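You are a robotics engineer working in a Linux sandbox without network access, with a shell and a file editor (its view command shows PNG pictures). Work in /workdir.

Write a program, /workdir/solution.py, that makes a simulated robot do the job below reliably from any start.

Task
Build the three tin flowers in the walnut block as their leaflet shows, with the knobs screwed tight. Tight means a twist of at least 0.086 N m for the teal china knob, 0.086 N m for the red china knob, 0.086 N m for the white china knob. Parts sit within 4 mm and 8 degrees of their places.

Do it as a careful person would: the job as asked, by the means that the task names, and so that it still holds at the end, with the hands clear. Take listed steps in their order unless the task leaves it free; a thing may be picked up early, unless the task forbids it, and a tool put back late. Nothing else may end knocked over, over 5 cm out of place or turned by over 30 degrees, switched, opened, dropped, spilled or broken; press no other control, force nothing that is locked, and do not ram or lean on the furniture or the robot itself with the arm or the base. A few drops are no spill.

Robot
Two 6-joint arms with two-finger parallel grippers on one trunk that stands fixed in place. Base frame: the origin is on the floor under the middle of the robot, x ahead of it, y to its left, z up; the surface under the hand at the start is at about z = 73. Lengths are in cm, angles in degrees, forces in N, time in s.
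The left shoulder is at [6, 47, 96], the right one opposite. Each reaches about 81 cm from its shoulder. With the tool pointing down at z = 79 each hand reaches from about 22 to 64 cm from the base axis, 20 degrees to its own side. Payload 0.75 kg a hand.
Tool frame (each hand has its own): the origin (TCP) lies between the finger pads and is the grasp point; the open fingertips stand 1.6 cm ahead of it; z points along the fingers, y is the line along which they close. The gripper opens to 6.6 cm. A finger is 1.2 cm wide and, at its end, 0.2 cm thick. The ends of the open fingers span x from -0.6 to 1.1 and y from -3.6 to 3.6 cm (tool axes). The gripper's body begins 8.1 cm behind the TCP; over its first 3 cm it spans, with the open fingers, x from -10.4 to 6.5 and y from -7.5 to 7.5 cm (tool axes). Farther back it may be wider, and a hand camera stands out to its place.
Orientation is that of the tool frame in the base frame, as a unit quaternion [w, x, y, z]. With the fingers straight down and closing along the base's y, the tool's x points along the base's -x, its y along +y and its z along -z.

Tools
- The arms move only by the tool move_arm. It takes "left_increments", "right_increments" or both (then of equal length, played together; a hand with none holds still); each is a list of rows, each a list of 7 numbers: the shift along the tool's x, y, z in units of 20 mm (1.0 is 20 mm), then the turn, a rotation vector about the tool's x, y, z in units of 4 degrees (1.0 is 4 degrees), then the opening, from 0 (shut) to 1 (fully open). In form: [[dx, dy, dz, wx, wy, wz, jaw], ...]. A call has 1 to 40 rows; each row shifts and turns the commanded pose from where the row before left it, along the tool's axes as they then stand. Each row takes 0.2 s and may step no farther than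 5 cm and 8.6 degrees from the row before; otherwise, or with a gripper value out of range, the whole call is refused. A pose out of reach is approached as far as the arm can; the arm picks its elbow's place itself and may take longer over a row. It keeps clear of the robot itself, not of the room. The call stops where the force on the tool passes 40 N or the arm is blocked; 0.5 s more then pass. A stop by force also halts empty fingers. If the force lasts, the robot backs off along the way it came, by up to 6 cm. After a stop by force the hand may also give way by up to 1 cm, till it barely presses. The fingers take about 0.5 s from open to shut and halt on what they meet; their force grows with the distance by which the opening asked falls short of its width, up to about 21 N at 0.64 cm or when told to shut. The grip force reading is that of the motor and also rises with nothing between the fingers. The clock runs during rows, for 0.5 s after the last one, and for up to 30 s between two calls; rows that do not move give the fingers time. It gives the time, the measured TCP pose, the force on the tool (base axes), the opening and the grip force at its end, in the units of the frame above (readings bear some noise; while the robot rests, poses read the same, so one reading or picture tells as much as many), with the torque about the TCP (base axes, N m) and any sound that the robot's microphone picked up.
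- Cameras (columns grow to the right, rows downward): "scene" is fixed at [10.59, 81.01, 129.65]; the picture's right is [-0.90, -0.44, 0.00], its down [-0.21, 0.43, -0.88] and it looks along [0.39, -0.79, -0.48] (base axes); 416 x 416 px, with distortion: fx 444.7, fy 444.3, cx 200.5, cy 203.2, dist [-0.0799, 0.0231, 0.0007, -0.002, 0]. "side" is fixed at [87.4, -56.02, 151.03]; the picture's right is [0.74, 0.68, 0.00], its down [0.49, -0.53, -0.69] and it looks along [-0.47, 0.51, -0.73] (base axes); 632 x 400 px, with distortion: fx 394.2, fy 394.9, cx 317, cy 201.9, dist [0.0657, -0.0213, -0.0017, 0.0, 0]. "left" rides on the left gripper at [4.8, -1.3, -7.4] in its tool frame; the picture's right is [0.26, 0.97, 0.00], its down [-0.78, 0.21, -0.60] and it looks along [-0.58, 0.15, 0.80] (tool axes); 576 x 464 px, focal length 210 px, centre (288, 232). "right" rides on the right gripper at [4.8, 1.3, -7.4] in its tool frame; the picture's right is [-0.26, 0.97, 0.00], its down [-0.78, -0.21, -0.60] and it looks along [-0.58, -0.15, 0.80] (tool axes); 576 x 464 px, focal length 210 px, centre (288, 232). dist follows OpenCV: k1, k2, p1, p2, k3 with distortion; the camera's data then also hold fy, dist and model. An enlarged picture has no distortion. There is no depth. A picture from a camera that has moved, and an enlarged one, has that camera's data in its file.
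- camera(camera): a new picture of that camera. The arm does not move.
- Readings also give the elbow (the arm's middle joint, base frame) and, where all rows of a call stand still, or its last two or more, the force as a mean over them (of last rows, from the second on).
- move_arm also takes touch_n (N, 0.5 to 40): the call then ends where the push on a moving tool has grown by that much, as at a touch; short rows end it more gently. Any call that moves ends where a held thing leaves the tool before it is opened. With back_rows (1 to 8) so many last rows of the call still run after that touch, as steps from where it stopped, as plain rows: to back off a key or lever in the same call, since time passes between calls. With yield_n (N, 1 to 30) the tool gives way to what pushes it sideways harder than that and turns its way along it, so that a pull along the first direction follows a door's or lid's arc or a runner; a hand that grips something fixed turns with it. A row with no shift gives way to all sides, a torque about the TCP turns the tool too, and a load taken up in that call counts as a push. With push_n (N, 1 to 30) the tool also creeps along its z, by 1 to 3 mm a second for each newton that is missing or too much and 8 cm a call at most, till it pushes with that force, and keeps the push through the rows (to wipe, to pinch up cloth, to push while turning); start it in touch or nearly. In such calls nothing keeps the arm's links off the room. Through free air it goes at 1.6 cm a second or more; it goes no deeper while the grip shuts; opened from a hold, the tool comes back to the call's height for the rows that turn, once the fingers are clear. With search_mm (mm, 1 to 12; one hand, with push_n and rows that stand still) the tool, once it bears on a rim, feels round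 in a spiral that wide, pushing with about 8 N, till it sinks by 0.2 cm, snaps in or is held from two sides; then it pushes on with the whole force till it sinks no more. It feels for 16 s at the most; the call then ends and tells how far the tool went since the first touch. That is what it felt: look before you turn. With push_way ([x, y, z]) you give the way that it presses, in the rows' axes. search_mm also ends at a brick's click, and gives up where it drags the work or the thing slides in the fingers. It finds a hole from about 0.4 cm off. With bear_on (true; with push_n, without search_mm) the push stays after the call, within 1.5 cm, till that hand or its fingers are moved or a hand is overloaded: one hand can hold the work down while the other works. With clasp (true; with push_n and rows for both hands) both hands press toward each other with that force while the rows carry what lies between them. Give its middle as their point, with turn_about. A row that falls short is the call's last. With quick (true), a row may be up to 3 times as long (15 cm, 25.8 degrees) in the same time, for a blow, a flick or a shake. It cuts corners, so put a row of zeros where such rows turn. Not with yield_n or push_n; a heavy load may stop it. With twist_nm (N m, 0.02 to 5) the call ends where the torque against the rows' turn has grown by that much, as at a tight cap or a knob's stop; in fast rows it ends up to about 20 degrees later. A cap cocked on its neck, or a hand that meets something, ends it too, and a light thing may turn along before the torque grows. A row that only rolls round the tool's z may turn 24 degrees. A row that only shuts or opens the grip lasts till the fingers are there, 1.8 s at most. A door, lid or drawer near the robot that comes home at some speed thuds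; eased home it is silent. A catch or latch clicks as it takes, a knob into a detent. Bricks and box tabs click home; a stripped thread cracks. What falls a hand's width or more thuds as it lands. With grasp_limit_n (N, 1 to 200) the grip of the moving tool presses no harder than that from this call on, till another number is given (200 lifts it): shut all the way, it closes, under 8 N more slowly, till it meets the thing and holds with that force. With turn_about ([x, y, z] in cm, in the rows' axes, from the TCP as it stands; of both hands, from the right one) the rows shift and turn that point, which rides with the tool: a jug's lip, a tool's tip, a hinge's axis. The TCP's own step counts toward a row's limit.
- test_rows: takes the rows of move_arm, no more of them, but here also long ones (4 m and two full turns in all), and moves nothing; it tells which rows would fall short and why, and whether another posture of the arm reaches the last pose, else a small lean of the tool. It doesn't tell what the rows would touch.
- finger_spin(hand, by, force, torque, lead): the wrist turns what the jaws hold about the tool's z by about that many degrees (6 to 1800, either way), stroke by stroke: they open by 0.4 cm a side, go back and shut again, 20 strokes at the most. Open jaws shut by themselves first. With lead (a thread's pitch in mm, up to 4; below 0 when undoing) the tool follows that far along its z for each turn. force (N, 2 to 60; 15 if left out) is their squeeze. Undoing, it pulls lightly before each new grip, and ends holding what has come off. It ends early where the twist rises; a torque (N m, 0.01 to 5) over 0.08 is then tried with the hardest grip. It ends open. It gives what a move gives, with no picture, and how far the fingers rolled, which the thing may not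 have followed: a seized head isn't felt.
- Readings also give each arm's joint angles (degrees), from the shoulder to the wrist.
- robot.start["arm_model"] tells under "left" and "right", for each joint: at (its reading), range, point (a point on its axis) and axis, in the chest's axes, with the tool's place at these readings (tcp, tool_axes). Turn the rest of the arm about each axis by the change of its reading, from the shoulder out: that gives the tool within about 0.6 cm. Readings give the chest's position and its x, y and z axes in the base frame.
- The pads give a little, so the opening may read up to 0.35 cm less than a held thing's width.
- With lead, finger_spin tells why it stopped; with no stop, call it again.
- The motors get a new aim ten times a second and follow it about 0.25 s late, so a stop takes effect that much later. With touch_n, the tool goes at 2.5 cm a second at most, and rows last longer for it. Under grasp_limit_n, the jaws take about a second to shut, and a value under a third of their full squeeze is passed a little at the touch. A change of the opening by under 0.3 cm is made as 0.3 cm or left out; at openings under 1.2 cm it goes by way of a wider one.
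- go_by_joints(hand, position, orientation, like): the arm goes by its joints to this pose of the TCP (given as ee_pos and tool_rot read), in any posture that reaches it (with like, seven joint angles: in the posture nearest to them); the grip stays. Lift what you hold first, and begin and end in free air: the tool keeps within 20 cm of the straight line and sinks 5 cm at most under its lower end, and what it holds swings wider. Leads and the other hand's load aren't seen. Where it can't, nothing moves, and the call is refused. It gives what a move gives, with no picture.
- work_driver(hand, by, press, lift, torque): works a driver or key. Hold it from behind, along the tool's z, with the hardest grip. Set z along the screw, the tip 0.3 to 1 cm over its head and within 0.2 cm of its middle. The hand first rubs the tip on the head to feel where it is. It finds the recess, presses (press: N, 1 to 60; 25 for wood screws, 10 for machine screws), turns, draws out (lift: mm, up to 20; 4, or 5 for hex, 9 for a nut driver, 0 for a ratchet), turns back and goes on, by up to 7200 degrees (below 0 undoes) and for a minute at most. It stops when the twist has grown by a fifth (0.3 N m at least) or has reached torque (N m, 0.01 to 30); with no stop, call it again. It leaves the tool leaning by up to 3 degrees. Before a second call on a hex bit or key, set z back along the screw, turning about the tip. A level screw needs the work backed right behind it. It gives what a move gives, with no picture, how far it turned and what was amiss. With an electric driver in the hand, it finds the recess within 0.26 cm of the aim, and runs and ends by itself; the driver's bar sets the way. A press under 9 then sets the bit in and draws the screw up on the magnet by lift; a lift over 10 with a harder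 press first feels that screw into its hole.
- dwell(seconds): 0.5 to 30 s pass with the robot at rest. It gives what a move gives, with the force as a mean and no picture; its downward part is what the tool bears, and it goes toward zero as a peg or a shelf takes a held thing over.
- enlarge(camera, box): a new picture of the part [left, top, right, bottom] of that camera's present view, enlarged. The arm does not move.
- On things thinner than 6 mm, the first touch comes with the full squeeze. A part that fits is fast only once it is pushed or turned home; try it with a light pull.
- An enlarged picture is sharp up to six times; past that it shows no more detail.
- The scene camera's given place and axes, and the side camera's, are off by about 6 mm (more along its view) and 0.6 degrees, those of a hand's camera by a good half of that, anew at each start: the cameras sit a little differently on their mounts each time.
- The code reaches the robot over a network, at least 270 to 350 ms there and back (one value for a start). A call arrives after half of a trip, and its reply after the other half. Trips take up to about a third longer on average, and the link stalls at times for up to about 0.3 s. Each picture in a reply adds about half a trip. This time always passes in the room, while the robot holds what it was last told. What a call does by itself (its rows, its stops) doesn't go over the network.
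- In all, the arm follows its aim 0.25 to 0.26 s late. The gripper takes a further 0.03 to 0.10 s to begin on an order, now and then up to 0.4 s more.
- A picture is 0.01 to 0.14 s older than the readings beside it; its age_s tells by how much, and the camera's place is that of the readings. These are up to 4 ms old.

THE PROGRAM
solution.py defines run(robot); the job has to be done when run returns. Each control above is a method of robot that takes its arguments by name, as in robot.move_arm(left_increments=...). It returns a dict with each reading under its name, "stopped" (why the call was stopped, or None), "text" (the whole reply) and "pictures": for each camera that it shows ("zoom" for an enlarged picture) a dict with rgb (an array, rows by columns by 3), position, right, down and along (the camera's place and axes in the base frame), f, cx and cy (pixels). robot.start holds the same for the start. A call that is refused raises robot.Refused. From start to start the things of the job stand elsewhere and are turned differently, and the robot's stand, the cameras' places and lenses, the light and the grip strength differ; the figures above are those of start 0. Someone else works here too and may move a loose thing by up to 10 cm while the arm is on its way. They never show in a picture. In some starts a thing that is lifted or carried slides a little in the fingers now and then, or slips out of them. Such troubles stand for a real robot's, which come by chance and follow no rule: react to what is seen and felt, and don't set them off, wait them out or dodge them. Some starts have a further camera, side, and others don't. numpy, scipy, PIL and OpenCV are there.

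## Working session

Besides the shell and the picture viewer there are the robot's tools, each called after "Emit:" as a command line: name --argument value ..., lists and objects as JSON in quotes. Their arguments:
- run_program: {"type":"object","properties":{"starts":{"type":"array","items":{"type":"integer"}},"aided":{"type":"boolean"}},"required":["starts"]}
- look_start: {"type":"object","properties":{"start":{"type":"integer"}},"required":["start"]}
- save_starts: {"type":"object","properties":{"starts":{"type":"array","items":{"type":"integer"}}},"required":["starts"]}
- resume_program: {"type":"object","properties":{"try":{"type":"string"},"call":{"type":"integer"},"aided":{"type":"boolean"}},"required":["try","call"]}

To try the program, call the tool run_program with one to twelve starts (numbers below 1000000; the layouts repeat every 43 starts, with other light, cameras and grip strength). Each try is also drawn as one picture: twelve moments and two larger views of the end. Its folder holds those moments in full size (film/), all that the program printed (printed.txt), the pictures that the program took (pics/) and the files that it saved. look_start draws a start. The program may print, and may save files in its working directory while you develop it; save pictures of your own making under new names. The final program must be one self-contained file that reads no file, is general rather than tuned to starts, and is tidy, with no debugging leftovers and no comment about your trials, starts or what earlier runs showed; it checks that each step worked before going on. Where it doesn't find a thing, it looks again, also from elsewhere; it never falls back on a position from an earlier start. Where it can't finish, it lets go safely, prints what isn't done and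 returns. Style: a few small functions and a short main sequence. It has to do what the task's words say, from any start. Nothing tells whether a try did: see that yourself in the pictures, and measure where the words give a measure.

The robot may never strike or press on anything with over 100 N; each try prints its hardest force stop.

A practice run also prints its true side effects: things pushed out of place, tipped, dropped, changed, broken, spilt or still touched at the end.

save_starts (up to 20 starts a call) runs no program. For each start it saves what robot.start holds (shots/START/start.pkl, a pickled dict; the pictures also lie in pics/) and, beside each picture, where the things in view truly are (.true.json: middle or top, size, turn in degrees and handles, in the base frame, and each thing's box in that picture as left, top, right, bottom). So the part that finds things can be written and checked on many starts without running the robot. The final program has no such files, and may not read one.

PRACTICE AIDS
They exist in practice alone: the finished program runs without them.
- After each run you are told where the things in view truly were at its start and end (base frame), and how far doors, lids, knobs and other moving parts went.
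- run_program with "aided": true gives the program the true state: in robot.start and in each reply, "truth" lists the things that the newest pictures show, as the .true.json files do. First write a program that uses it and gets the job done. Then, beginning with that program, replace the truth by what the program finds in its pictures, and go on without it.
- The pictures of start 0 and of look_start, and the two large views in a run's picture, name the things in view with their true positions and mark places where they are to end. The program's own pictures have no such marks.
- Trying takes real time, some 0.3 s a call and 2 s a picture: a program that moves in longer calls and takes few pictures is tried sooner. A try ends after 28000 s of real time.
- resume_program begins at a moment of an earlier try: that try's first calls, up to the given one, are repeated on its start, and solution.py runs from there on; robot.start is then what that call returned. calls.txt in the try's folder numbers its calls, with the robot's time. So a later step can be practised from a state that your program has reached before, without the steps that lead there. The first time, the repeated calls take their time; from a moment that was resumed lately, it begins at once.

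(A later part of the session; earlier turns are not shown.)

Emit:
run_program --starts '[28,29,30,31,32,33,34,35,36,37,38,39]' --aided false

```text
start 28: the program ran to its end; ended at 6699 s after 3515 calls; force stops 0; side effects: none; picture: runs/048_start28/film.png
truly, at the start (base frame, cm): walnut block middle [42.5, -15.0, 76.1], turned -90.0 degrees; middle stem middle [51.0, 16.0, 79.7], turned -90.0 degrees; leaf sleeve middle [26.7, 7.9, 75.3], turned -90.0 degrees; short green spindle middle [31.8, -1.6, 75.8], turned 133.0 degrees; copper tart tin middle [46.3, -36.6, 74.8], turned -90.0 degrees; dark pinion middle [32.0, -18.1, 74.8], turned 129.0 degrees; tall stem middle [51.0, 9.5, 81.3], turned -90.0 degrees; leaf sleeve middle [43.8, 1.5, 75.3], turned 59.0 degrees; long green spindle middle [51.2, -4.0, 77.4], turned -153.0 degrees; silver tart tin middle [52.7, -23.5, 74.8], turned 137.0 degrees; dark pinion middle [24.8, -25.8, 74.8], turned -15.0 degrees; short stem middle [51.0, 3.0, 78.1], turned -90.0 degrees; leaf sleeve middle [29.4, 16.0, 75.3], turned 156.0 degrees; brass tart tin middle [33.9, -51.8, 74.8], turned -101.0 degrees; dark pinion middle [48.1, -57.9, 73.6], turned 16.0 degrees; teal china knob middle [32.6, -41.1, 75.3], turned -122.0 degrees
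truly, at the end (base frame, cm): walnut block middle [42.5, -15.0, 76.1], turned -90.0 degrees; middle stem middle [51.0, 16.0, 79.7], turned -90.0 degrees; leaf sleeve middle [35.9, 17.3, 75.3], turned -75.0 degrees; short green spindle middle [34.5, 11.5, 75.8], turned -178.0 degrees; copper tart tin middle [46.3, -36.6, 74.8], turned -90.0 degrees; dark pinion middle [32.0, -18.1, 74.8], turned 129.0 degrees; tall stem middle [51.0, 9.5, 81.3], turned -90.0 degrees; leaf sleeve middle [39.4, -60.6, 74.1], turned 45.0 degrees; long green spindle middle [51.2, -4.0, 77.4], turned -153.0 degrees; silver tart tin middle [52.7, -23.5, 74.8], turned 137.0 degrees; dark pinion middle [24.8, -25.8, 74.8], turned -15.0 degrees; short stem middle [51.0, 3.0, 78.1], turned -90.0 degrees; leaf sleeve middle [29.4, 16.0, 75.3], turned 156.0 degrees; brass tart tin middle [33.9, -51.8, 74.8], turned -101.0 degrees; dark pinion middle [48.1, -57.9, 73.6], turned 16.0 degrees; teal china knob middle [32.6, -41.1, 75.3], turned -122.0 degrees
Trouble: the block does not get to its place
Trouble: the block does not get to its place
Trouble: the block does not get to its place
Trouble: the block does not get to its place
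Trouble: the block does not get to its place
Trouble: the middle flower's spindle is not where it was
Trouble: the block does not get to its place
Stopped, because a step failed again and again. Not done: short stem, middle stem, tall stem, short flower's leaf sleeve, middle flower's leaf sleeve, tall flower's leaf sleeve, middle flower's spindle, tall flower's spindle, brass tin, copper tin, silver tin, short flower's pinion, middle flower's pinion, tall flower's pinion, white knob, teal knob, red knob

start 29: the program ran to its end; ended at 2315 s after 1003 calls; force stops 0; side effects: none; picture: runs/048_start29/film.png
truly, at the start (base frame, cm): walnut block middle [41.1, -5.4, 76.1], turned -165.0 degrees; middle stem middle [56.0, 31.0, 79.7], turned -90.0 degrees; leaf sleeve middle [49.8, 12.9, 75.3], turned -116.0 degrees; short green spindle middle [42.2, 29.4, 75.8], turned -172.0 degrees; copper tart tin middle [50.0, -43.3, 73.6], turned 16.0 degrees; dark pinion middle [32.5, -36.8, 74.8], turned -82.0 degrees; tall stem middle [56.0, 24.5, 81.3], turned -90.0 degrees; leaf sleeve middle [31.0, 35.9, 75.3], turned 128.0 degrees; long green spindle middle [60.4, 33.3, 77.4], turned -162.0 degrees; silver tart tin middle [49.7, -29.2, 74.8], turned 141.0 degrees; dark pinion middle [58.6, -43.2, 73.6], turned 152.0 degrees; short stem middle [56.0, 18.0, 78.1], turned -90.0 degrees; leaf sleeve middle [35.0, 25.7, 75.3], turned 28.0 degrees; brass tart tin middle [37.4, -29.0, 74.8], turned -91.0 degrees; dark pinion middle [35.5, -42.0, 73.6], turned 50.0 degrees; teal china knob middle [58.5, -10.7, 75.3], turned -121.0 degrees
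truly, at the end (base frame, cm): walnut block middle [34.6, -3.7, 76.1], turned -93.0 degrees; middle stem middle [35.0, 3.5, 81.3], turned 87.0 degrees; leaf sleeve middle [34.2, -10.9, 80.1], turned -66.0 degrees; short green spindle middle [34.9, 3.5, 82.8], turned 145.0 degrees; copper tart tin middle [34.9, 3.5, 85.0], turned -126.0 degrees; dark pinion middle [34.5, -3.7, 88.4], turned -90.0 degrees; tall stem middle [34.6, -3.7, 82.9], turned 178.0 degrees; leaf sleeve middle [34.6, -3.7, 80.1], turned -111.0 degrees; long green spindle middle [34.6, -3.7, 84.4], turned 125.0 degrees; silver tart tin middle [34.5, -3.7, 88.2], turned 148.0 degrees; dark pinion middle [34.9, 3.5, 85.2], turned -155.0 degrees; short stem middle [34.2, -10.9, 79.7], turned 176.0 degrees; leaf sleeve middle [35.0, 3.5, 80.1], turned 111.0 degrees; brass tart tin middle [34.2, -10.9, 81.8], turned -96.0 degrees; dark pinion middle [34.2, -10.9, 82.0], turned -96.0 degrees; teal china knob middle [35.0, 3.5, 86.9], turned -118.0 degrees
Trouble: the block is not where it should be

start 30: the program ran to its end; ended at 2056 s after 836 calls; force stops 0; side effects: none; picture: runs/048_start30/film.png
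truly, at the start (base frame, cm): walnut block middle [47.5, 0.0, 76.1], turned -90.0 degrees; middle stem middle [56.0, 31.0, 79.7], turned -90.0 degrees; leaf sleeve middle [58.3, 11.5, 75.3], turned -25.0 degrees; short green spindle middle [48.9, 34.0, 75.8], turned 53.0 degrees; copper tart tin middle [57.8, -12.0, 74.8], turned 100.0 degrees; dark pinion middle [36.6, -35.5, 74.8], turned -147.0 degrees; tall stem middle [56.0, 24.5, 81.3], turned -90.0 degrees; leaf sleeve middle [34.7, 7.7, 75.3], turned 103.0 degrees; long green spindle middle [44.3, 33.7, 77.4], turned 143.0 degrees; silver tart tin middle [31.2, -5.1, 74.8], turned 179.0 degrees; dark pinion middle [39.6, -40.7, 73.6], turned 115.0 degrees; short stem middle [56.0, 18.0, 78.1], turned -90.0 degrees; leaf sleeve middle [37.3, 31.0, 75.3], turned -142.0 degrees; brass tart tin middle [49.0, -22.5, 74.8], turned 145.0 degrees; dark pinion middle [39.1, -9.5, 74.8], turned 108.0 degrees; teal china knob middle [54.0, -38.7, 74.1], turned 10.0 degrees
truly, at the end (base frame, cm): walnut block middle [34.3, -2.9, 76.1], turned -88.0 degrees; middle stem middle [34.0, 4.3, 81.3], turned -175.0 degrees; leaf sleeve middle [34.2, -2.9, 80.1], turned -105.0 degrees; short green spindle middle [34.0, 4.3, 82.8], turned 12.0 degrees; copper tart tin middle [34.0, 4.3, 85.0], turned 92.0 degrees; dark pinion middle [34.3, -2.8, 88.4], turned -122.0 degrees; tall stem middle [34.3, -2.9, 82.9], turned -87.0 degrees; leaf sleeve middle [34.0, 4.3, 80.1], turned -61.0 degrees; long green spindle middle [34.3, -2.8, 84.4], turned -1.0 degrees; silver tart tin middle [34.3, -2.8, 88.2], turned 88.0 degrees; dark pinion middle [34.6, -10.1, 82.0], turned 56.0 degrees; short stem middle [34.5, -10.1, 79.7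], turned -178.0 degrees; leaf sleeve middle [34.6, -10.1, 80.1], turned 120.0 degrees; brass tart tin middle [34.6, -10.1, 81.8], turned -153.0 degrees; dark pinion middle [34.0, 4.3, 85.2], turned 31.0 degrees; teal china knob middle [34.0, 4.3, 86.9], turned -18.0 degrees

start 31: the program ran to its end; ended at 2245 s after 978 calls; force stops 0; side effects: none; picture: runs/048_start31/film.png
truly, at the start (base frame, cm): walnut block middle [52.5, 5.0, 76.1], turned -90.0 degrees; middle stem middle [61.0, 36.0, 79.7], turned -90.0 degrees; leaf sleeve middle [45.1, 44.8, 73.8], turned -23.0 degrees; short green spindle middle [64.9, 26.9, 75.8], turned -166.0 degrees; copper tart tin middle [58.6, -22.3, 74.8], turned 30.0 degrees; dark pinion middle [41.7, -26.4, 74.8], turned -27.0 degrees; tall stem middle [61.0, 29.5, 81.3], turned -90.0 degrees; leaf sleeve middle [37.5, 7.7, 75.3], turned -152.0 degrees; long green spindle middle [53.0, 21.6, 77.4], turned 56.0 degrees; silver tart tin middle [68.4, -21.3, 73.6], turned 96.0 degrees; dark pinion middle [61.8, -10.8, 74.8], turned 165.0 degrees; short stem middle [61.0, 23.0, 78.1], turned -90.0 degrees; leaf sleeve middle [44.6, 27.0, 75.3], turned -49.0 degrees; brass tart tin middle [50.0, -35.0, 73.6], turned -53.0 degrees; dark pinion middle [54.2, -10.5, 74.8], turned 96.0 degrees; teal china knob middle [37.9, -3.8, 75.3], turned 124.0 degrees
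truly, at the end (base frame, cm): walnut block middle [39.4, -2.6, 76.1], turned -89.0 degrees; middle stem middle [39.4, 4.6, 81.3], turned -180.0 degrees; leaf sleeve middle [39.5, -2.6, 80.1], turned -108.0 degrees; short green spindle middle [39.3, 4.6, 82.8], turned 160.0 degrees; copper tart tin middle [39.4, 4.6, 85.0], turned 29.0 degrees; dark pinion middle [39.6, -9.7, 82.0], turned -30.0 degrees; tall stem middle [39.4, -2.6, 82.9], turned -93.0 degrees; leaf sleeve middle [39.6, -9.7, 80.1], turned 122.0 degrees; long green spindle middle [39.5, -2.6, 84.4], turned 132.0 degrees; silver tart tin middle [39.5, -2.6, 88.2], turned 122.0 degrees; dark pinion middle [39.5, -2.6, 88.4], turned 152.0 degrees; short stem middle [39.5, -9.8, 79.7], turned -180.0 degrees; leaf sleeve middle [39.4, 4.6, 80.1], turned -65.0 degrees; brass tart tin middle [39.6, -9.7, 81.8], turned 91.0 degrees; dark pinion middle [39.4, 4.6, 85.2], turned 29.0 degrees; teal china knob middle [39.4, 4.6, 86.9], turned 29.0 degrees

start 32: the program ran to its end; ended at 3030 s after 1243 calls; force stops 0; side effects: none; picture: runs/048_start32/film.png
truly, at the start (base frame, cm): walnut block middle [48.8, -5.5, 76.1], turned 78.0 degrees; middle stem middle [51.0, 26.0, 79.7], turned -90.0 degrees; leaf sleeve middle [31.2, 3.1, 75.3], turned -158.0 degrees; short green spindle middle [32.3, 10.0, 75.8], turned -20.0 degrees; copper tart tin middle [56.3, -36.8, 74.5], turned -153.0 degrees; dark pinion middle [50.8, -28.1, 74.8], turned 9.0 degrees; tall stem middle [51.0, 19.5, 81.3], turned -90.0 degrees; leaf sleeve middle [42.7, 30.6, 75.3], turned -91.0 degrees; long green spindle middle [47.1, 20.2, 77.4], turned 147.0 degrees; silver tart tin middle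 [32.6, -9.6, 74.8], turned 2.0 degrees; dark pinion middle [27.9, -41.7, 74.8], turned -117.0 degrees; short stem middle [51.0, 13.0, 78.1], turned -90.0 degrees; leaf sleeve middle [34.0, 30.8, 75.3], turned 12.0 degrees; brass tart tin middle [43.0, -40.6, 74.8], turned -43.0 degrees; dark pinion middle [58.3, -29.9, 73.6], turned -171.0 degrees; teal china knob middle [35.5, -25.2, 75.3], turned -177.0 degrees
truly, at the end (base frame, cm): walnut block middle [33.4, -3.4, 76.1], turned 88.0 degrees; middle stem middle [33.2, -10.6, 81.3], turned -96.0 degrees; leaf sleeve middle [33.6, 3.8, 80.1], turned -56.0 degrees; short green spindle middle [33.2, -10.6, 82.8], turned 77.0 degrees; copper tart tin middle [33.2, -10.6, 85.0], turned -121.0 degrees; dark pinion middle [33.7, 3.7, 82.0], turned -70.0 degrees; tall stem middle [33.4, -3.4, 82.9], turned -179.0 degrees; leaf sleeve middle [33.2, -10.6, 80.1], turned -66.0 degrees; long green spindle middle [33.4, -3.4, 84.4], turned 39.0 degrees; silver tart tin middle [33.4, -3.4, 88.2], turned 26.0 degrees; dark pinion middle [33.4, -3.4, 88.4], turned 0.0 degrees; short stem middle [33.7, 3.8, 79.7], turned 84.0 degrees; leaf sleeve middle [33.4, -3.5, 80.1], turned 70.0 degrees; brass tart tin middle [33.7, 3.8, 81.8], turned -96.0 degrees; dark pinion middle [33.2, -10.6, 85.2], turned -152.0 degrees; teal china knob middle [33.2, -10.6, 86.9], turned -9.0 degrees
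Trouble: the teal knob is not where it was

start 33: the program ran to its end; ended at 2510 s after 1057 calls; force stops 0; side effects: none; picture: runs/048_start33/film.png
truly, at the start (base frame, cm): walnut block middle [50.3, -1.3, 76.1], turned 141.0 degrees; middle stem middle [56.0, 31.0, 79.7], turned -90.0 degrees; leaf sleeve middle [41.0, 38.7, 74.2], turned -107.0 degrees; short green spindle middle [51.0, 25.5, 75.8], turned 105.0 degrees; copper tart tin middle [57.0, -23.1, 74.8], turned -40.0 degrees; dark pinion middle [37.8, -25.2, 74.8], turned 26.0 degrees; tall stem middle [56.0, 24.5, 81.3], turned -90.0 degrees; leaf sleeve middle [33.7, 29.6, 75.3], turned -178.0 degrees; long green spindle middle [47.2, 34.2, 77.4], turned -8.0 degrees; silver tart tin middle [47.0, -16.9, 74.8], turned -75.0 degrees; dark pinion middle [32.3, -10.8, 74.8], turned 5.0 degrees; short stem middle [56.0, 18.0, 78.1], turned -90.0 degrees; leaf sleeve middle [31.6, 36.9, 75.3], turned 8.0 degrees; brass tart tin middle [63.2, -37.5, 73.7], turned -5.0 degrees; dark pinion middle [45.8, -24.5, 74.8], turned 16.0 degrees; teal china knob middle [30.6, -35.5, 75.3], turned 83.0 degrees
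truly, at the end (base frame, cm): walnut block middle [34.4, -3.0, 76.1], turned 92.0 degrees; middle stem middle [34.7, -10.2, 81.3], turned -88.0 degrees; leaf sleeve middle [34.4, -3.0, 80.1], turned 75.0 degrees; short green spindle middle [34.7, -10.2, 82.8], turned 2.0 degrees; copper tart tin middle [34.7, -10.2, 85.0], turned -31.0 degrees; dark pinion middle [34.7, -10.2, 85.2], turned 28.0 degrees; tall stem middle [34.4, -3.0, 82.9], turned -86.0 degrees; leaf sleeve middle [34.2, 4.3, 80.1], turned 124.0 degrees; long green spindle middle [34.4, -3.0, 84.4], turned -99.0 degrees; silver tart tin middle [34.4, -3.0, 88.2], turned -55.0 degrees; dark pinion middle [34.2, 4.3, 82.0], turned 95.0 degrees; short stem middle [34.2, 4.2, 79.7], turned -90.0 degrees; leaf sleeve middle [34.7, -10.2, 80.1], turned 115.0 degrees; brass tart tin middle [34.2, 4.3, 81.8], turned -146.0 degrees; dark pinion middle [34.4, -3.0, 88.4], turned 35.0 degrees; teal china knob middle [34.7, -10.2, 86.9], turned 79.0 degrees
Trouble: the silver tin is not where it was

start 34: the program ran to its end; ended at 2234 s after 1247 calls; force stops 0; side effects: none; picture: runs/048_start34/film.png
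truly, at the start (base frame, cm): walnut block middle [47.3, -15.7, 76.1], turned -88.0 degrees; middle stem middle [55.0, 15.5, 79.7], turned -88.0 degrees; leaf sleeve middle [31.9, -1.6, 75.3], turned -81.0 degrees; short green spindle middle [48.2, -0.8, 75.8], turned 151.0 degrees; copper tart tin middle [57.3, -39.4, 74.8], turned 95.0 degrees; dark pinion middle [59.3, -15.4, 74.8], turned -40.0 degrees; tall stem middle [55.2, 9.0, 81.3], turned -88.0 degrees; leaf sleeve middle [62.0, 21.2, 73.8], turned -53.0 degrees; long green spindle middle [45.3, 16.9, 77.4], turned -5.0 degrees; silver tart tin middle [47.5, -35.0, 74.8], turned 108.0 degrees; dark pinion middle [59.4, -50.4, 74.8], turned 28.0 degrees; short stem middle [55.3, 2.5, 78.1], turned -88.0 degrees; leaf sleeve middle [32.2, -9.6, 75.3], turned 120.0 degrees; brass tart tin middle [49.4, -48.2, 74.8], turned 12.0 degrees; dark pinion middle [36.5, -21.4, 74.8], turned 167.0 degrees; teal china knob middle [29.6, -24.7, 75.3], turned 49.0 degrees
truly, at the end (base frame, cm): walnut block middle [33.6, -2.4, 76.1], turned -88.0 degrees; middle stem middle [33.3, 4.8, 81.3], turned -88.0 degrees; leaf sleeve middle [33.9, -9.5, 80.1], turned -46.0 degrees; short green spindle middle [54.2, -57.6, 74.6], turned 91.0 degrees; copper tart tin middle [57.3, -39.4, 74.8], turned 95.0 degrees; dark pinion middle [59.3, -15.4, 74.8], turned -40.0 degrees; tall stem middle [33.6, -2.4, 82.9], turned 2.0 degrees; leaf sleeve middle [62.0, 21.2, 73.8], turned -53.0 degrees; long green spindle middle [45.3, 16.9, 77.4], turned -5.0 degrees; silver tart tin middle [47.5, -35.0, 74.8], turned 108.0 degrees; dark pinion middle [59.4, -50.4, 74.8], turned 28.0 degrees; short stem middle [33.9, -9.6, 79.7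], turned 1.0 degrees; leaf sleeve middle [33.3, 4.8, 80.1], turned -58.0 degrees; brass tart tin middle [49.4, -48.2, 74.8], turned 12.0 degrees; dark pinion middle [45.4, -59.0, 73.6], turned 112.0 degrees; teal china knob middle [29.6, -24.7, 75.3], turned 49.0 degrees
Trouble: no arm gets there without touching something
Trouble: no arm gets there without touching something
Trouble: no arm gets there without touching something
Trouble: no arm gets there without touching something
Trouble: no arm gets there without touching something
Trouble: no arm gets there without touching something
Trouble: no arm gets there without touching something
Stopped, because a step failed again and again. Not done: tall flower's leaf sleeve, middle flower's spindle, tall flower's spindle, brass tin, copper tin, silver tin, short flower's pinion, middle flower's pinion, tall flower's pinion, white knob, teal knob, red knob

start 35: the program ran to its end; ended at 2569 s after 1136 calls; force stops 0; side effects: none; picture: runs/048_start35/film.png
truly, at the start (base frame, cm): walnut block middle [56.6, 0.0, 76.1], turned -65.0 degrees; middle stem middle [61.0, 36.0, 79.7], turned -90.0 degrees; leaf sleeve middle [61.4, 15.9, 75.3], turned -4.0 degrees; short green spindle middle [42.2, 23.0, 75.8], turned -62.0 degrees; copper tart tin middle [40.4, 0.4, 74.8], turned 165.0 degrees; dark pinion middle [41.5, -8.7, 74.8], turned 101.0 degrees; tall stem middle [61.0, 29.5, 81.3], turned -90.0 degrees; leaf sleeve middle [36.4, 13.9, 75.3], turned 175.0 degrees; long green spindle middle [55.1, 30.5, 77.4], turned 93.0 degrees; silver tart tin middle [68.5, -28.0, 73.6], turned 87.0 degrees; dark pinion middle [36.3, -35.8, 73.6], turned 168.0 degrees; short stem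 middle [61.0, 23.0, 78.1], turned -90.0 degrees; leaf sleeve middle [43.1, 10.1, 75.3], turned -73.0 degrees; brass tart tin middle [52.1, -34.9, 73.6], turned 118.0 degrees; dark pinion middle [55.0, -25.8, 74.8], turned 126.0 degrees; teal china knob middle [59.4, -26.8, 75.3], turned -180.0 degrees
truly, at the end (base frame, cm): walnut block middle [39.4, -2.9, 76.1], turned -91.0 degrees; middle stem middle [39.6, 4.3, 81.3], turned -90.0 degrees; leaf sleeve middle [39.4, -2.8, 80.1], turned -110.0 degrees; short green spindle middle [39.6, 4.3, 82.8], turned 16.0 degrees; copper tart tin middle [39.6, 4.3, 85.0], turned 175.0 degrees; dark pinion middle [39.6, 4.3, 85.2], turned -156.0 degrees; tall stem middle [39.4, -2.9, 82.9], turned -87.0 degrees; leaf sleeve middle [39.2, -10.1, 80.1], turned 122.0 degrees; long green spindle middle [39.4, -2.8, 84.4], turned 25.0 degrees; silver tart tin middle [39.4, -2.8, 88.2], turned 114.0 degrees; dark pinion middle [39.4, -2.8, 88.4], turned -64.0 degrees; short stem middle [39.2, -10.1, 79.7], turned 175.0 degrees; leaf sleeve middle [39.6, 4.3, 80.1], turned 112.0 degrees; brass tart tin middle [39.2, -10.0, 81.8], turned 153.0 degrees; dark pinion middle [39.2, -10.0, 82.0], turned -87.0 degrees; teal china knob middle [39.6, 4.3, 86.9], turned 158.0 degrees
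Trouble: the tall flower's leaf sleeve is not where it was
Trouble: the hand does not get to its place

start 36: the program ran to its end; ended at 2141 s after 852 calls; force stops 0; side effects: none; picture: runs/048_start36/film.png
truly, at the start (base frame, cm): walnut block middle [47.5, 0.0, 76.1], turned -90.0 degrees; middle stem middle [56.0, 31.0, 79.7], turned -90.0 degrees; leaf sleeve middle [30.8, 10.6, 75.3], turned -82.0 degrees; short green spindle middle [47.1, 41.2, 73.9], turned 180.0 degrees; copper tart tin middle [56.6, -11.2, 74.8], turned -92.0 degrees; dark pinion middle [29.8, -9.4, 74.8], turned -89.0 degrees; tall stem middle [56.0, 24.5, 81.3], turned -90.0 degrees; leaf sleeve middle [52.3, 24.3, 75.3], turned -103.0 degrees; long green spindle middle [61.4, 31.4, 76.2], turned 146.0 degrees; silver tart tin middle [47.3, -21.1, 74.8], turned 13.0 degrees; dark pinion middle [38.2, -15.8, 74.8], turned 61.0 degrees; short stem middle [56.0, 18.0, 78.1], turned -90.0 degrees; leaf sleeve middle [50.8, 36.9, 75.3], turned -82.0 degrees; brass tart tin middle [53.8, -44.5, 73.6], turned 103.0 degrees; dark pinion middle [37.8, -1.4, 74.8], turned -161.0 degrees; teal china knob middle [32.8, -38.8, 74.1], turned -39.0 degrees
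truly, at the end (base frame, cm): walnut block middle [34.4, -3.1, 76.1], turned -89.0 degrees; middle stem middle [34.2, 4.1, 81.3], turned -179.0 degrees; leaf sleeve middle [34.2, 4.0, 80.1], turned -62.0 degrees; short green spindle middle [34.2, 4.1, 82.8], turned -18.0 degrees; copper tart tin middle [34.2, 4.0, 85.0], turned 2.0 degrees; dark pinion middle [34.2, 4.0, 85.2], turned -178.0 degrees; tall stem middle [34.4, -3.1, 82.9], turned -88.0 degrees; leaf sleeve middle [34.4, -3.1, 80.1], turned 73.0 degrees; long green spindle middle [34.4, -3.1, 84.4], turned 136.0 degrees; silver tart tin middle [34.4, -3.1, 88.2], turned 1.0 degrees; dark pinion middle [34.5, -10.4, 82.0], turned -35.0 degrees; short stem middle [34.5, -10.3, 79.7], turned 180.0 degrees; leaf sleeve middle [34.5, -10.4, 80.1], turned -61.0 degrees; brass tart tin middle [34.5, -10.4, 81.8], turned 88.0 degrees; dark pinion middle [34.4, -3.1, 88.4], turned -149.0 degrees; teal china knob middle [34.2, 4.1, 86.9], turned 55.0 degrees

start 37: the program ran to its end; ended at 2338 s after 966 calls; force stops 0; side effects: none; picture: runs/048_start37/film.png
truly, at the start (base frame, cm): walnut block middle [42.5, 5.0, 76.1], turned -90.0 degrees; middle stem middle [51.0, 36.0, 79.7], turned -90.0 degrees; leaf sleeve middle [28.8, 38.2, 75.3], turned 60.0 degrees; short green spindle middle [34.0, 12.7, 75.8], turned -169.0 degrees; copper tart tin middle [52.8, -13.7, 74.8], turned 158.0 degrees; dark pinion middle [46.5, -32.6, 74.4], turned -96.0 degrees; tall stem middle [51.0, 29.5, 81.3], turned -90.0 degrees; leaf sleeve middle [53.2, 12.0, 75.3], turned 146.0 degrees; long green spindle middle [53.4, 32.6, 77.4], turned -5.0 degrees; silver tart tin middle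 [27.5, -11.6, 74.8], turned -23.0 degrees; dark pinion middle [44.3, -18.2, 74.8], turned 48.0 degrees; short stem middle [51.0, 23.0, 78.1], turned -90.0 degrees; leaf sleeve middle [36.9, 24.3, 75.3], turned 148.0 degrees; brass tart tin middle [53.0, -30.3, 74.8], turned 162.0 degrees; dark pinion middle [32.6, -1.8, 74.8], turned 124.0 degrees; teal china knob middle [50.8, 5.5, 75.3], turned 179.0 degrees
truly, at the end (base frame, cm): walnut block middle [32.9, -2.7, 76.1], turned -90.0 degrees; middle stem middle [32.8, 4.5, 81.3], turned -92.0 degrees; leaf sleeve middle [32.9, -2.7, 80.1], turned 71.0 degrees; short green spindle middle [32.8, 4.4, 82.8], turned -120.0 degrees; copper tart tin middle [32.8, 4.4, 85.0], turned 150.0 degrees; dark pinion middle [32.9, -2.7, 88.4], turned -62.0 degrees; tall stem middle [32.9, -2.7, 82.9], turned 177.0 degrees; leaf sleeve middle [32.9, 4.5, 80.1], turned 114.0 degrees; long green spindle middle [32.9, -2.7, 84.4], turned -135.0 degrees; silver tart tin middle [32.9, -2.7, 88.2], turned -30.0 degrees; dark pinion middle [33.0, -9.9, 82.0], turned 3.0 degrees; short stem middle [33.0, -9.9, 79.7], turned 177.0 degrees; leaf sleeve middle [33.0, -9.9, 80.1], turned -60.0 degrees; brass tart tin middle [33.0, -9.9, 81.8], turned -147.0 degrees; dark pinion middle [32.8, 4.4, 85.2], turned 117.0 degrees; teal china knob middle [32.8, 4.5, 86.9], turned 125.0 degrees
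Trouble: the middle flower's spindle is not where it was

start 38: the program ran to its end; ended at 2264 s after 958 calls; force stops 0; side effects: none; picture: runs/048_start38/film.png
truly, at the start (base frame, cm): walnut block middle [47.5, 0.0, 76.1], turned -90.0 degrees; middle stem middle [56.0, 31.0, 79.7], turned -90.0 degrees; leaf sleeve middle [44.3, 22.6, 75.3], turned 65.0 degrees; short green spindle middle [59.0, 29.0, 75.8], turned -5.0 degrees; copper tart tin middle [33.9, -6.7, 74.8], turned -86.0 degrees; dark pinion middle [53.7, -20.8, 74.8], turned -79.0 degrees; tall stem middle [56.0, 24.5, 81.3], turned -90.0 degrees; leaf sleeve middle [30.7, 32.3, 75.3], turned -87.0 degrees; long green spindle middle [50.5, 19.1, 77.4], turned 86.0 degrees; silver tart tin middle [41.9, -23.6, 74.8], turned -3.0 degrees; dark pinion middle [33.7, -25.5, 74.8], turned -13.0 degrees; short stem middle [56.0, 18.0, 78.1], turned -90.0 degrees; leaf sleeve middle [30.8, 16.8, 75.3], turned 155.0 degrees; brass tart tin middle [58.6, -29.9, 74.8], turned -157.0 degrees; dark pinion middle [29.7, -21.1, 74.8], turned 176.0 degrees; teal china knob middle [55.8, -2.8, 75.3], turned 175.0 degrees
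truly, at the end (base frame, cm): walnut block middle [34.5, -2.9, 76.1], turned -88.0 degrees; middle stem middle [34.3, 4.3, 81.3], turned 178.0 degrees; leaf sleeve middle [34.7, -10.1, 80.1], turned -61.0 degrees; short green spindle middle [34.3, 4.3, 82.8], turned -53.0 degrees; copper tart tin middle [34.3, 4.3, 85.0], turned -119.0 degrees; dark pinion middle [34.3, 4.3, 85.2], turned -119.0 degrees; tall stem middle [34.5, -2.9, 82.9], turned -86.0 degrees; leaf sleeve middle [34.5, -2.9, 80.1], turned 72.0 degrees; long green spindle middle [34.5, -2.9, 84.4], turned 17.0 degrees; silver tart tin middle [34.5, -2.9, 88.2], turned 1.0 degrees; dark pinion middle [34.5, -2.9, 88.4], turned 31.0 degrees; short stem middle [34.7, -10.0, 79.7], turned -180.0 degrees; leaf sleeve middle [34.3, 4.3, 80.1], turned 118.0 degrees; brass tart tin middle [34.7, -10.1, 81.8], turned 119.0 degrees; dark pinion middle [34.7, -10.1, 82.0], turned 91.0 degrees; teal china knob middle [34.3, 4.3, 86.9], turned 166.0 degrees
Trouble: the white knob is not where it was

start 39: the program ran to its end; ended at 3978 s after 1990 calls; force stops 0; side effects: none; picture: runs/048_start39/film.png
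truly, at the start (base frame, cm): walnut block middle [39.9, -10.5, 76.1], turned -89.0 degrees; middle stem middle [47.8, 20.7, 79.7], turned -89.0 degrees; leaf sleeve middle [50.2, -3.4, 75.3], turned -91.0 degrees; short green spindle middle [38.0, 23.2, 75.8], turned -112.0 degrees; copper tart tin middle [49.9, -29.1, 74.8], turned 27.0 degrees; dark pinion middle [27.9, -10.2, 74.8], turned -134.0 degrees; tall stem middle [48.0, 14.2, 81.3], turned -89.0 degrees; leaf sleeve middle [32.0, 16.6, 75.3], turned 174.0 degrees; long green spindle middle [44.5, 21.8, 77.4], turned -7.0 degrees; silver tart tin middle [29.9, -38.0, 74.8], turned 3.0 degrees; dark pinion middle [39.3, -28.0, 74.8], turned 68.0 degrees; short stem middle [48.1, 7.7, 78.1], turned -89.0 degrees; leaf sleeve middle [43.9, 7.6, 75.3], turned 112.0 degrees; brass tart tin middle [28.0, -47.3, 74.8], turned 179.0 degrees; dark pinion middle [28.0, -21.2, 74.8], turned -54.0 degrees; teal china knob middle [48.0, -16.8, 75.3], turned 67.0 degrees
truly, at the end (base frame, cm): walnut block middle [33.4, -2.8, 76.1], turned -90.0 degrees; middle stem middle [33.4, 4.4, 81.3], turned -90.0 degrees; leaf sleeve middle [33.4, -10.0, 80.1], turned -50.0 degrees; short green spindle middle [33.4, 4.4, 82.8], turned -127.0 degrees; copper tart tin middle [33.4, 4.4, 85.0], turned 66.0 degrees; dark pinion middle [27.6, -0.6, 74.8], turned -135.0 degrees; tall stem middle [33.4, -2.8, 82.9], turned 180.0 degrees; leaf sleeve middle [33.4, 4.4, 80.1], turned 120.0 degrees; long green spindle middle [33.5, -2.8, 84.4], turned 40.0 degrees; silver tart tin middle [33.5, -2.8, 88.2], turned 97.0 degrees; dark pinion middle [33.4, -10.0, 82.0], turned 72.0 degrees; short stem middle [33.4, -10.0, 79.7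], turned 179.0 degrees; leaf sleeve middle [33.5, -2.8, 80.1], turned 76.0 degrees; brass tart tin middle [33.4, -10.0, 81.8], turned -108.0 degrees; dark pinion middle [33.5, 4.4, 85.2], turned 125.0 degrees; teal china knob middle [48.0, -16.8, 75.3], turned 67.0 degrees
Trouble: the short flower's leaf sleeve slides in the fingers
Trouble: no arm gets there without touching something
Trouble: no arm gets there without touching something
Trouble: no arm gets there without touching something
Trouble: no arm gets there without touching something
Trouble: no arm gets there without touching something
Trouble: the tall flower's pinion is not in sight
Trouble: no arm gets there without touching something
Trouble: no arm gets there without touching something
Trouble: the tall flower's pinion is not in sight
Trouble: no arm gets there without touching something
Stopped, because a step failed again and again. Not done: tall flower's pinion, white knob, teal knob, red knob
```

```bash
cd /workdir && wc -l src/*.py && cat build.sh && ls exp tmp | head -150 && ls runs/048_start28 | head
```

```text
   99 src/a_base.py
  134 src/b_arm.py
  177 src/c_shapes.py
  125 src/d_view.py
   81 src/e_calib.py
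   73 src/f_fit.py
  198 src/g_find.py
  178 src/h_plan.py
  226 src/i_survey.py
  471 src/k_skills.py
   91 src/l_screw.py
   76 src/m_main.py
 1929 total
#!/bin/sh
# build.sh [extra...]  -> solution.py
cat src/[a-y]_*.py "$@" > solution.py
exp:
a.py
collect.py
common.py
d2.py
dbg.py
drag.py
f20.py
k3.py
k4.py
k5.py
knob.py
knob2.py
m1.py
q1.py
q2.py
q3.py
s1.py
show.py
stems.py
stop.py
survey.py
t1.py
thread.py
tr.py

tmp:
a.png
an1.py
an2.py
an3.py
an4.py
armtest.py
b.png
c.png
cache
cal_cache.py
camerr.py
cb.py
chroma.py
cl.py
col.py
d1.txt
d2.txt
dat.py
dry.py
dry2.py
dry3.py
dry4.py
e1.py
e2.py
e3.py
e4.py
e5.py
ed.py
en.py
en2.py
ext.py
far.py
fitpose.py
g1.py
hm.py
ih.py
ih2.py
jl.py
k1.py
kn1.py
kn2.py
kn3.py
kn4.py
kn5.py
l1.py
l2.py
m.jpg
m.png
m2.jpg
m2.png
mb.py
mv.py
o1.txt
o2.txt
off.py
p1.py
p2.py
p3.py
pl.py
rake.py
reach.py
rect.py
s1.py
s2.py
s3.py
s4.py
s5.py
s6.py
s7.py
s8.py
s9.py
sa.py
src_0031
src_030
src_033
src_035
src_037
src_037b
src_0400
src_044
src_046
src_048
st.py
t1.py
t2.py
t3.py
t4.py
t5.py
t6.py
t7.py
t8.py
t9.py
tb.py
tk.py
tr.py
tr2.py
tr3.py
tr4.py
v1.py
vv.py
x.py
calls.txt
film
film.png
pics
printed.txt
solution.py
```

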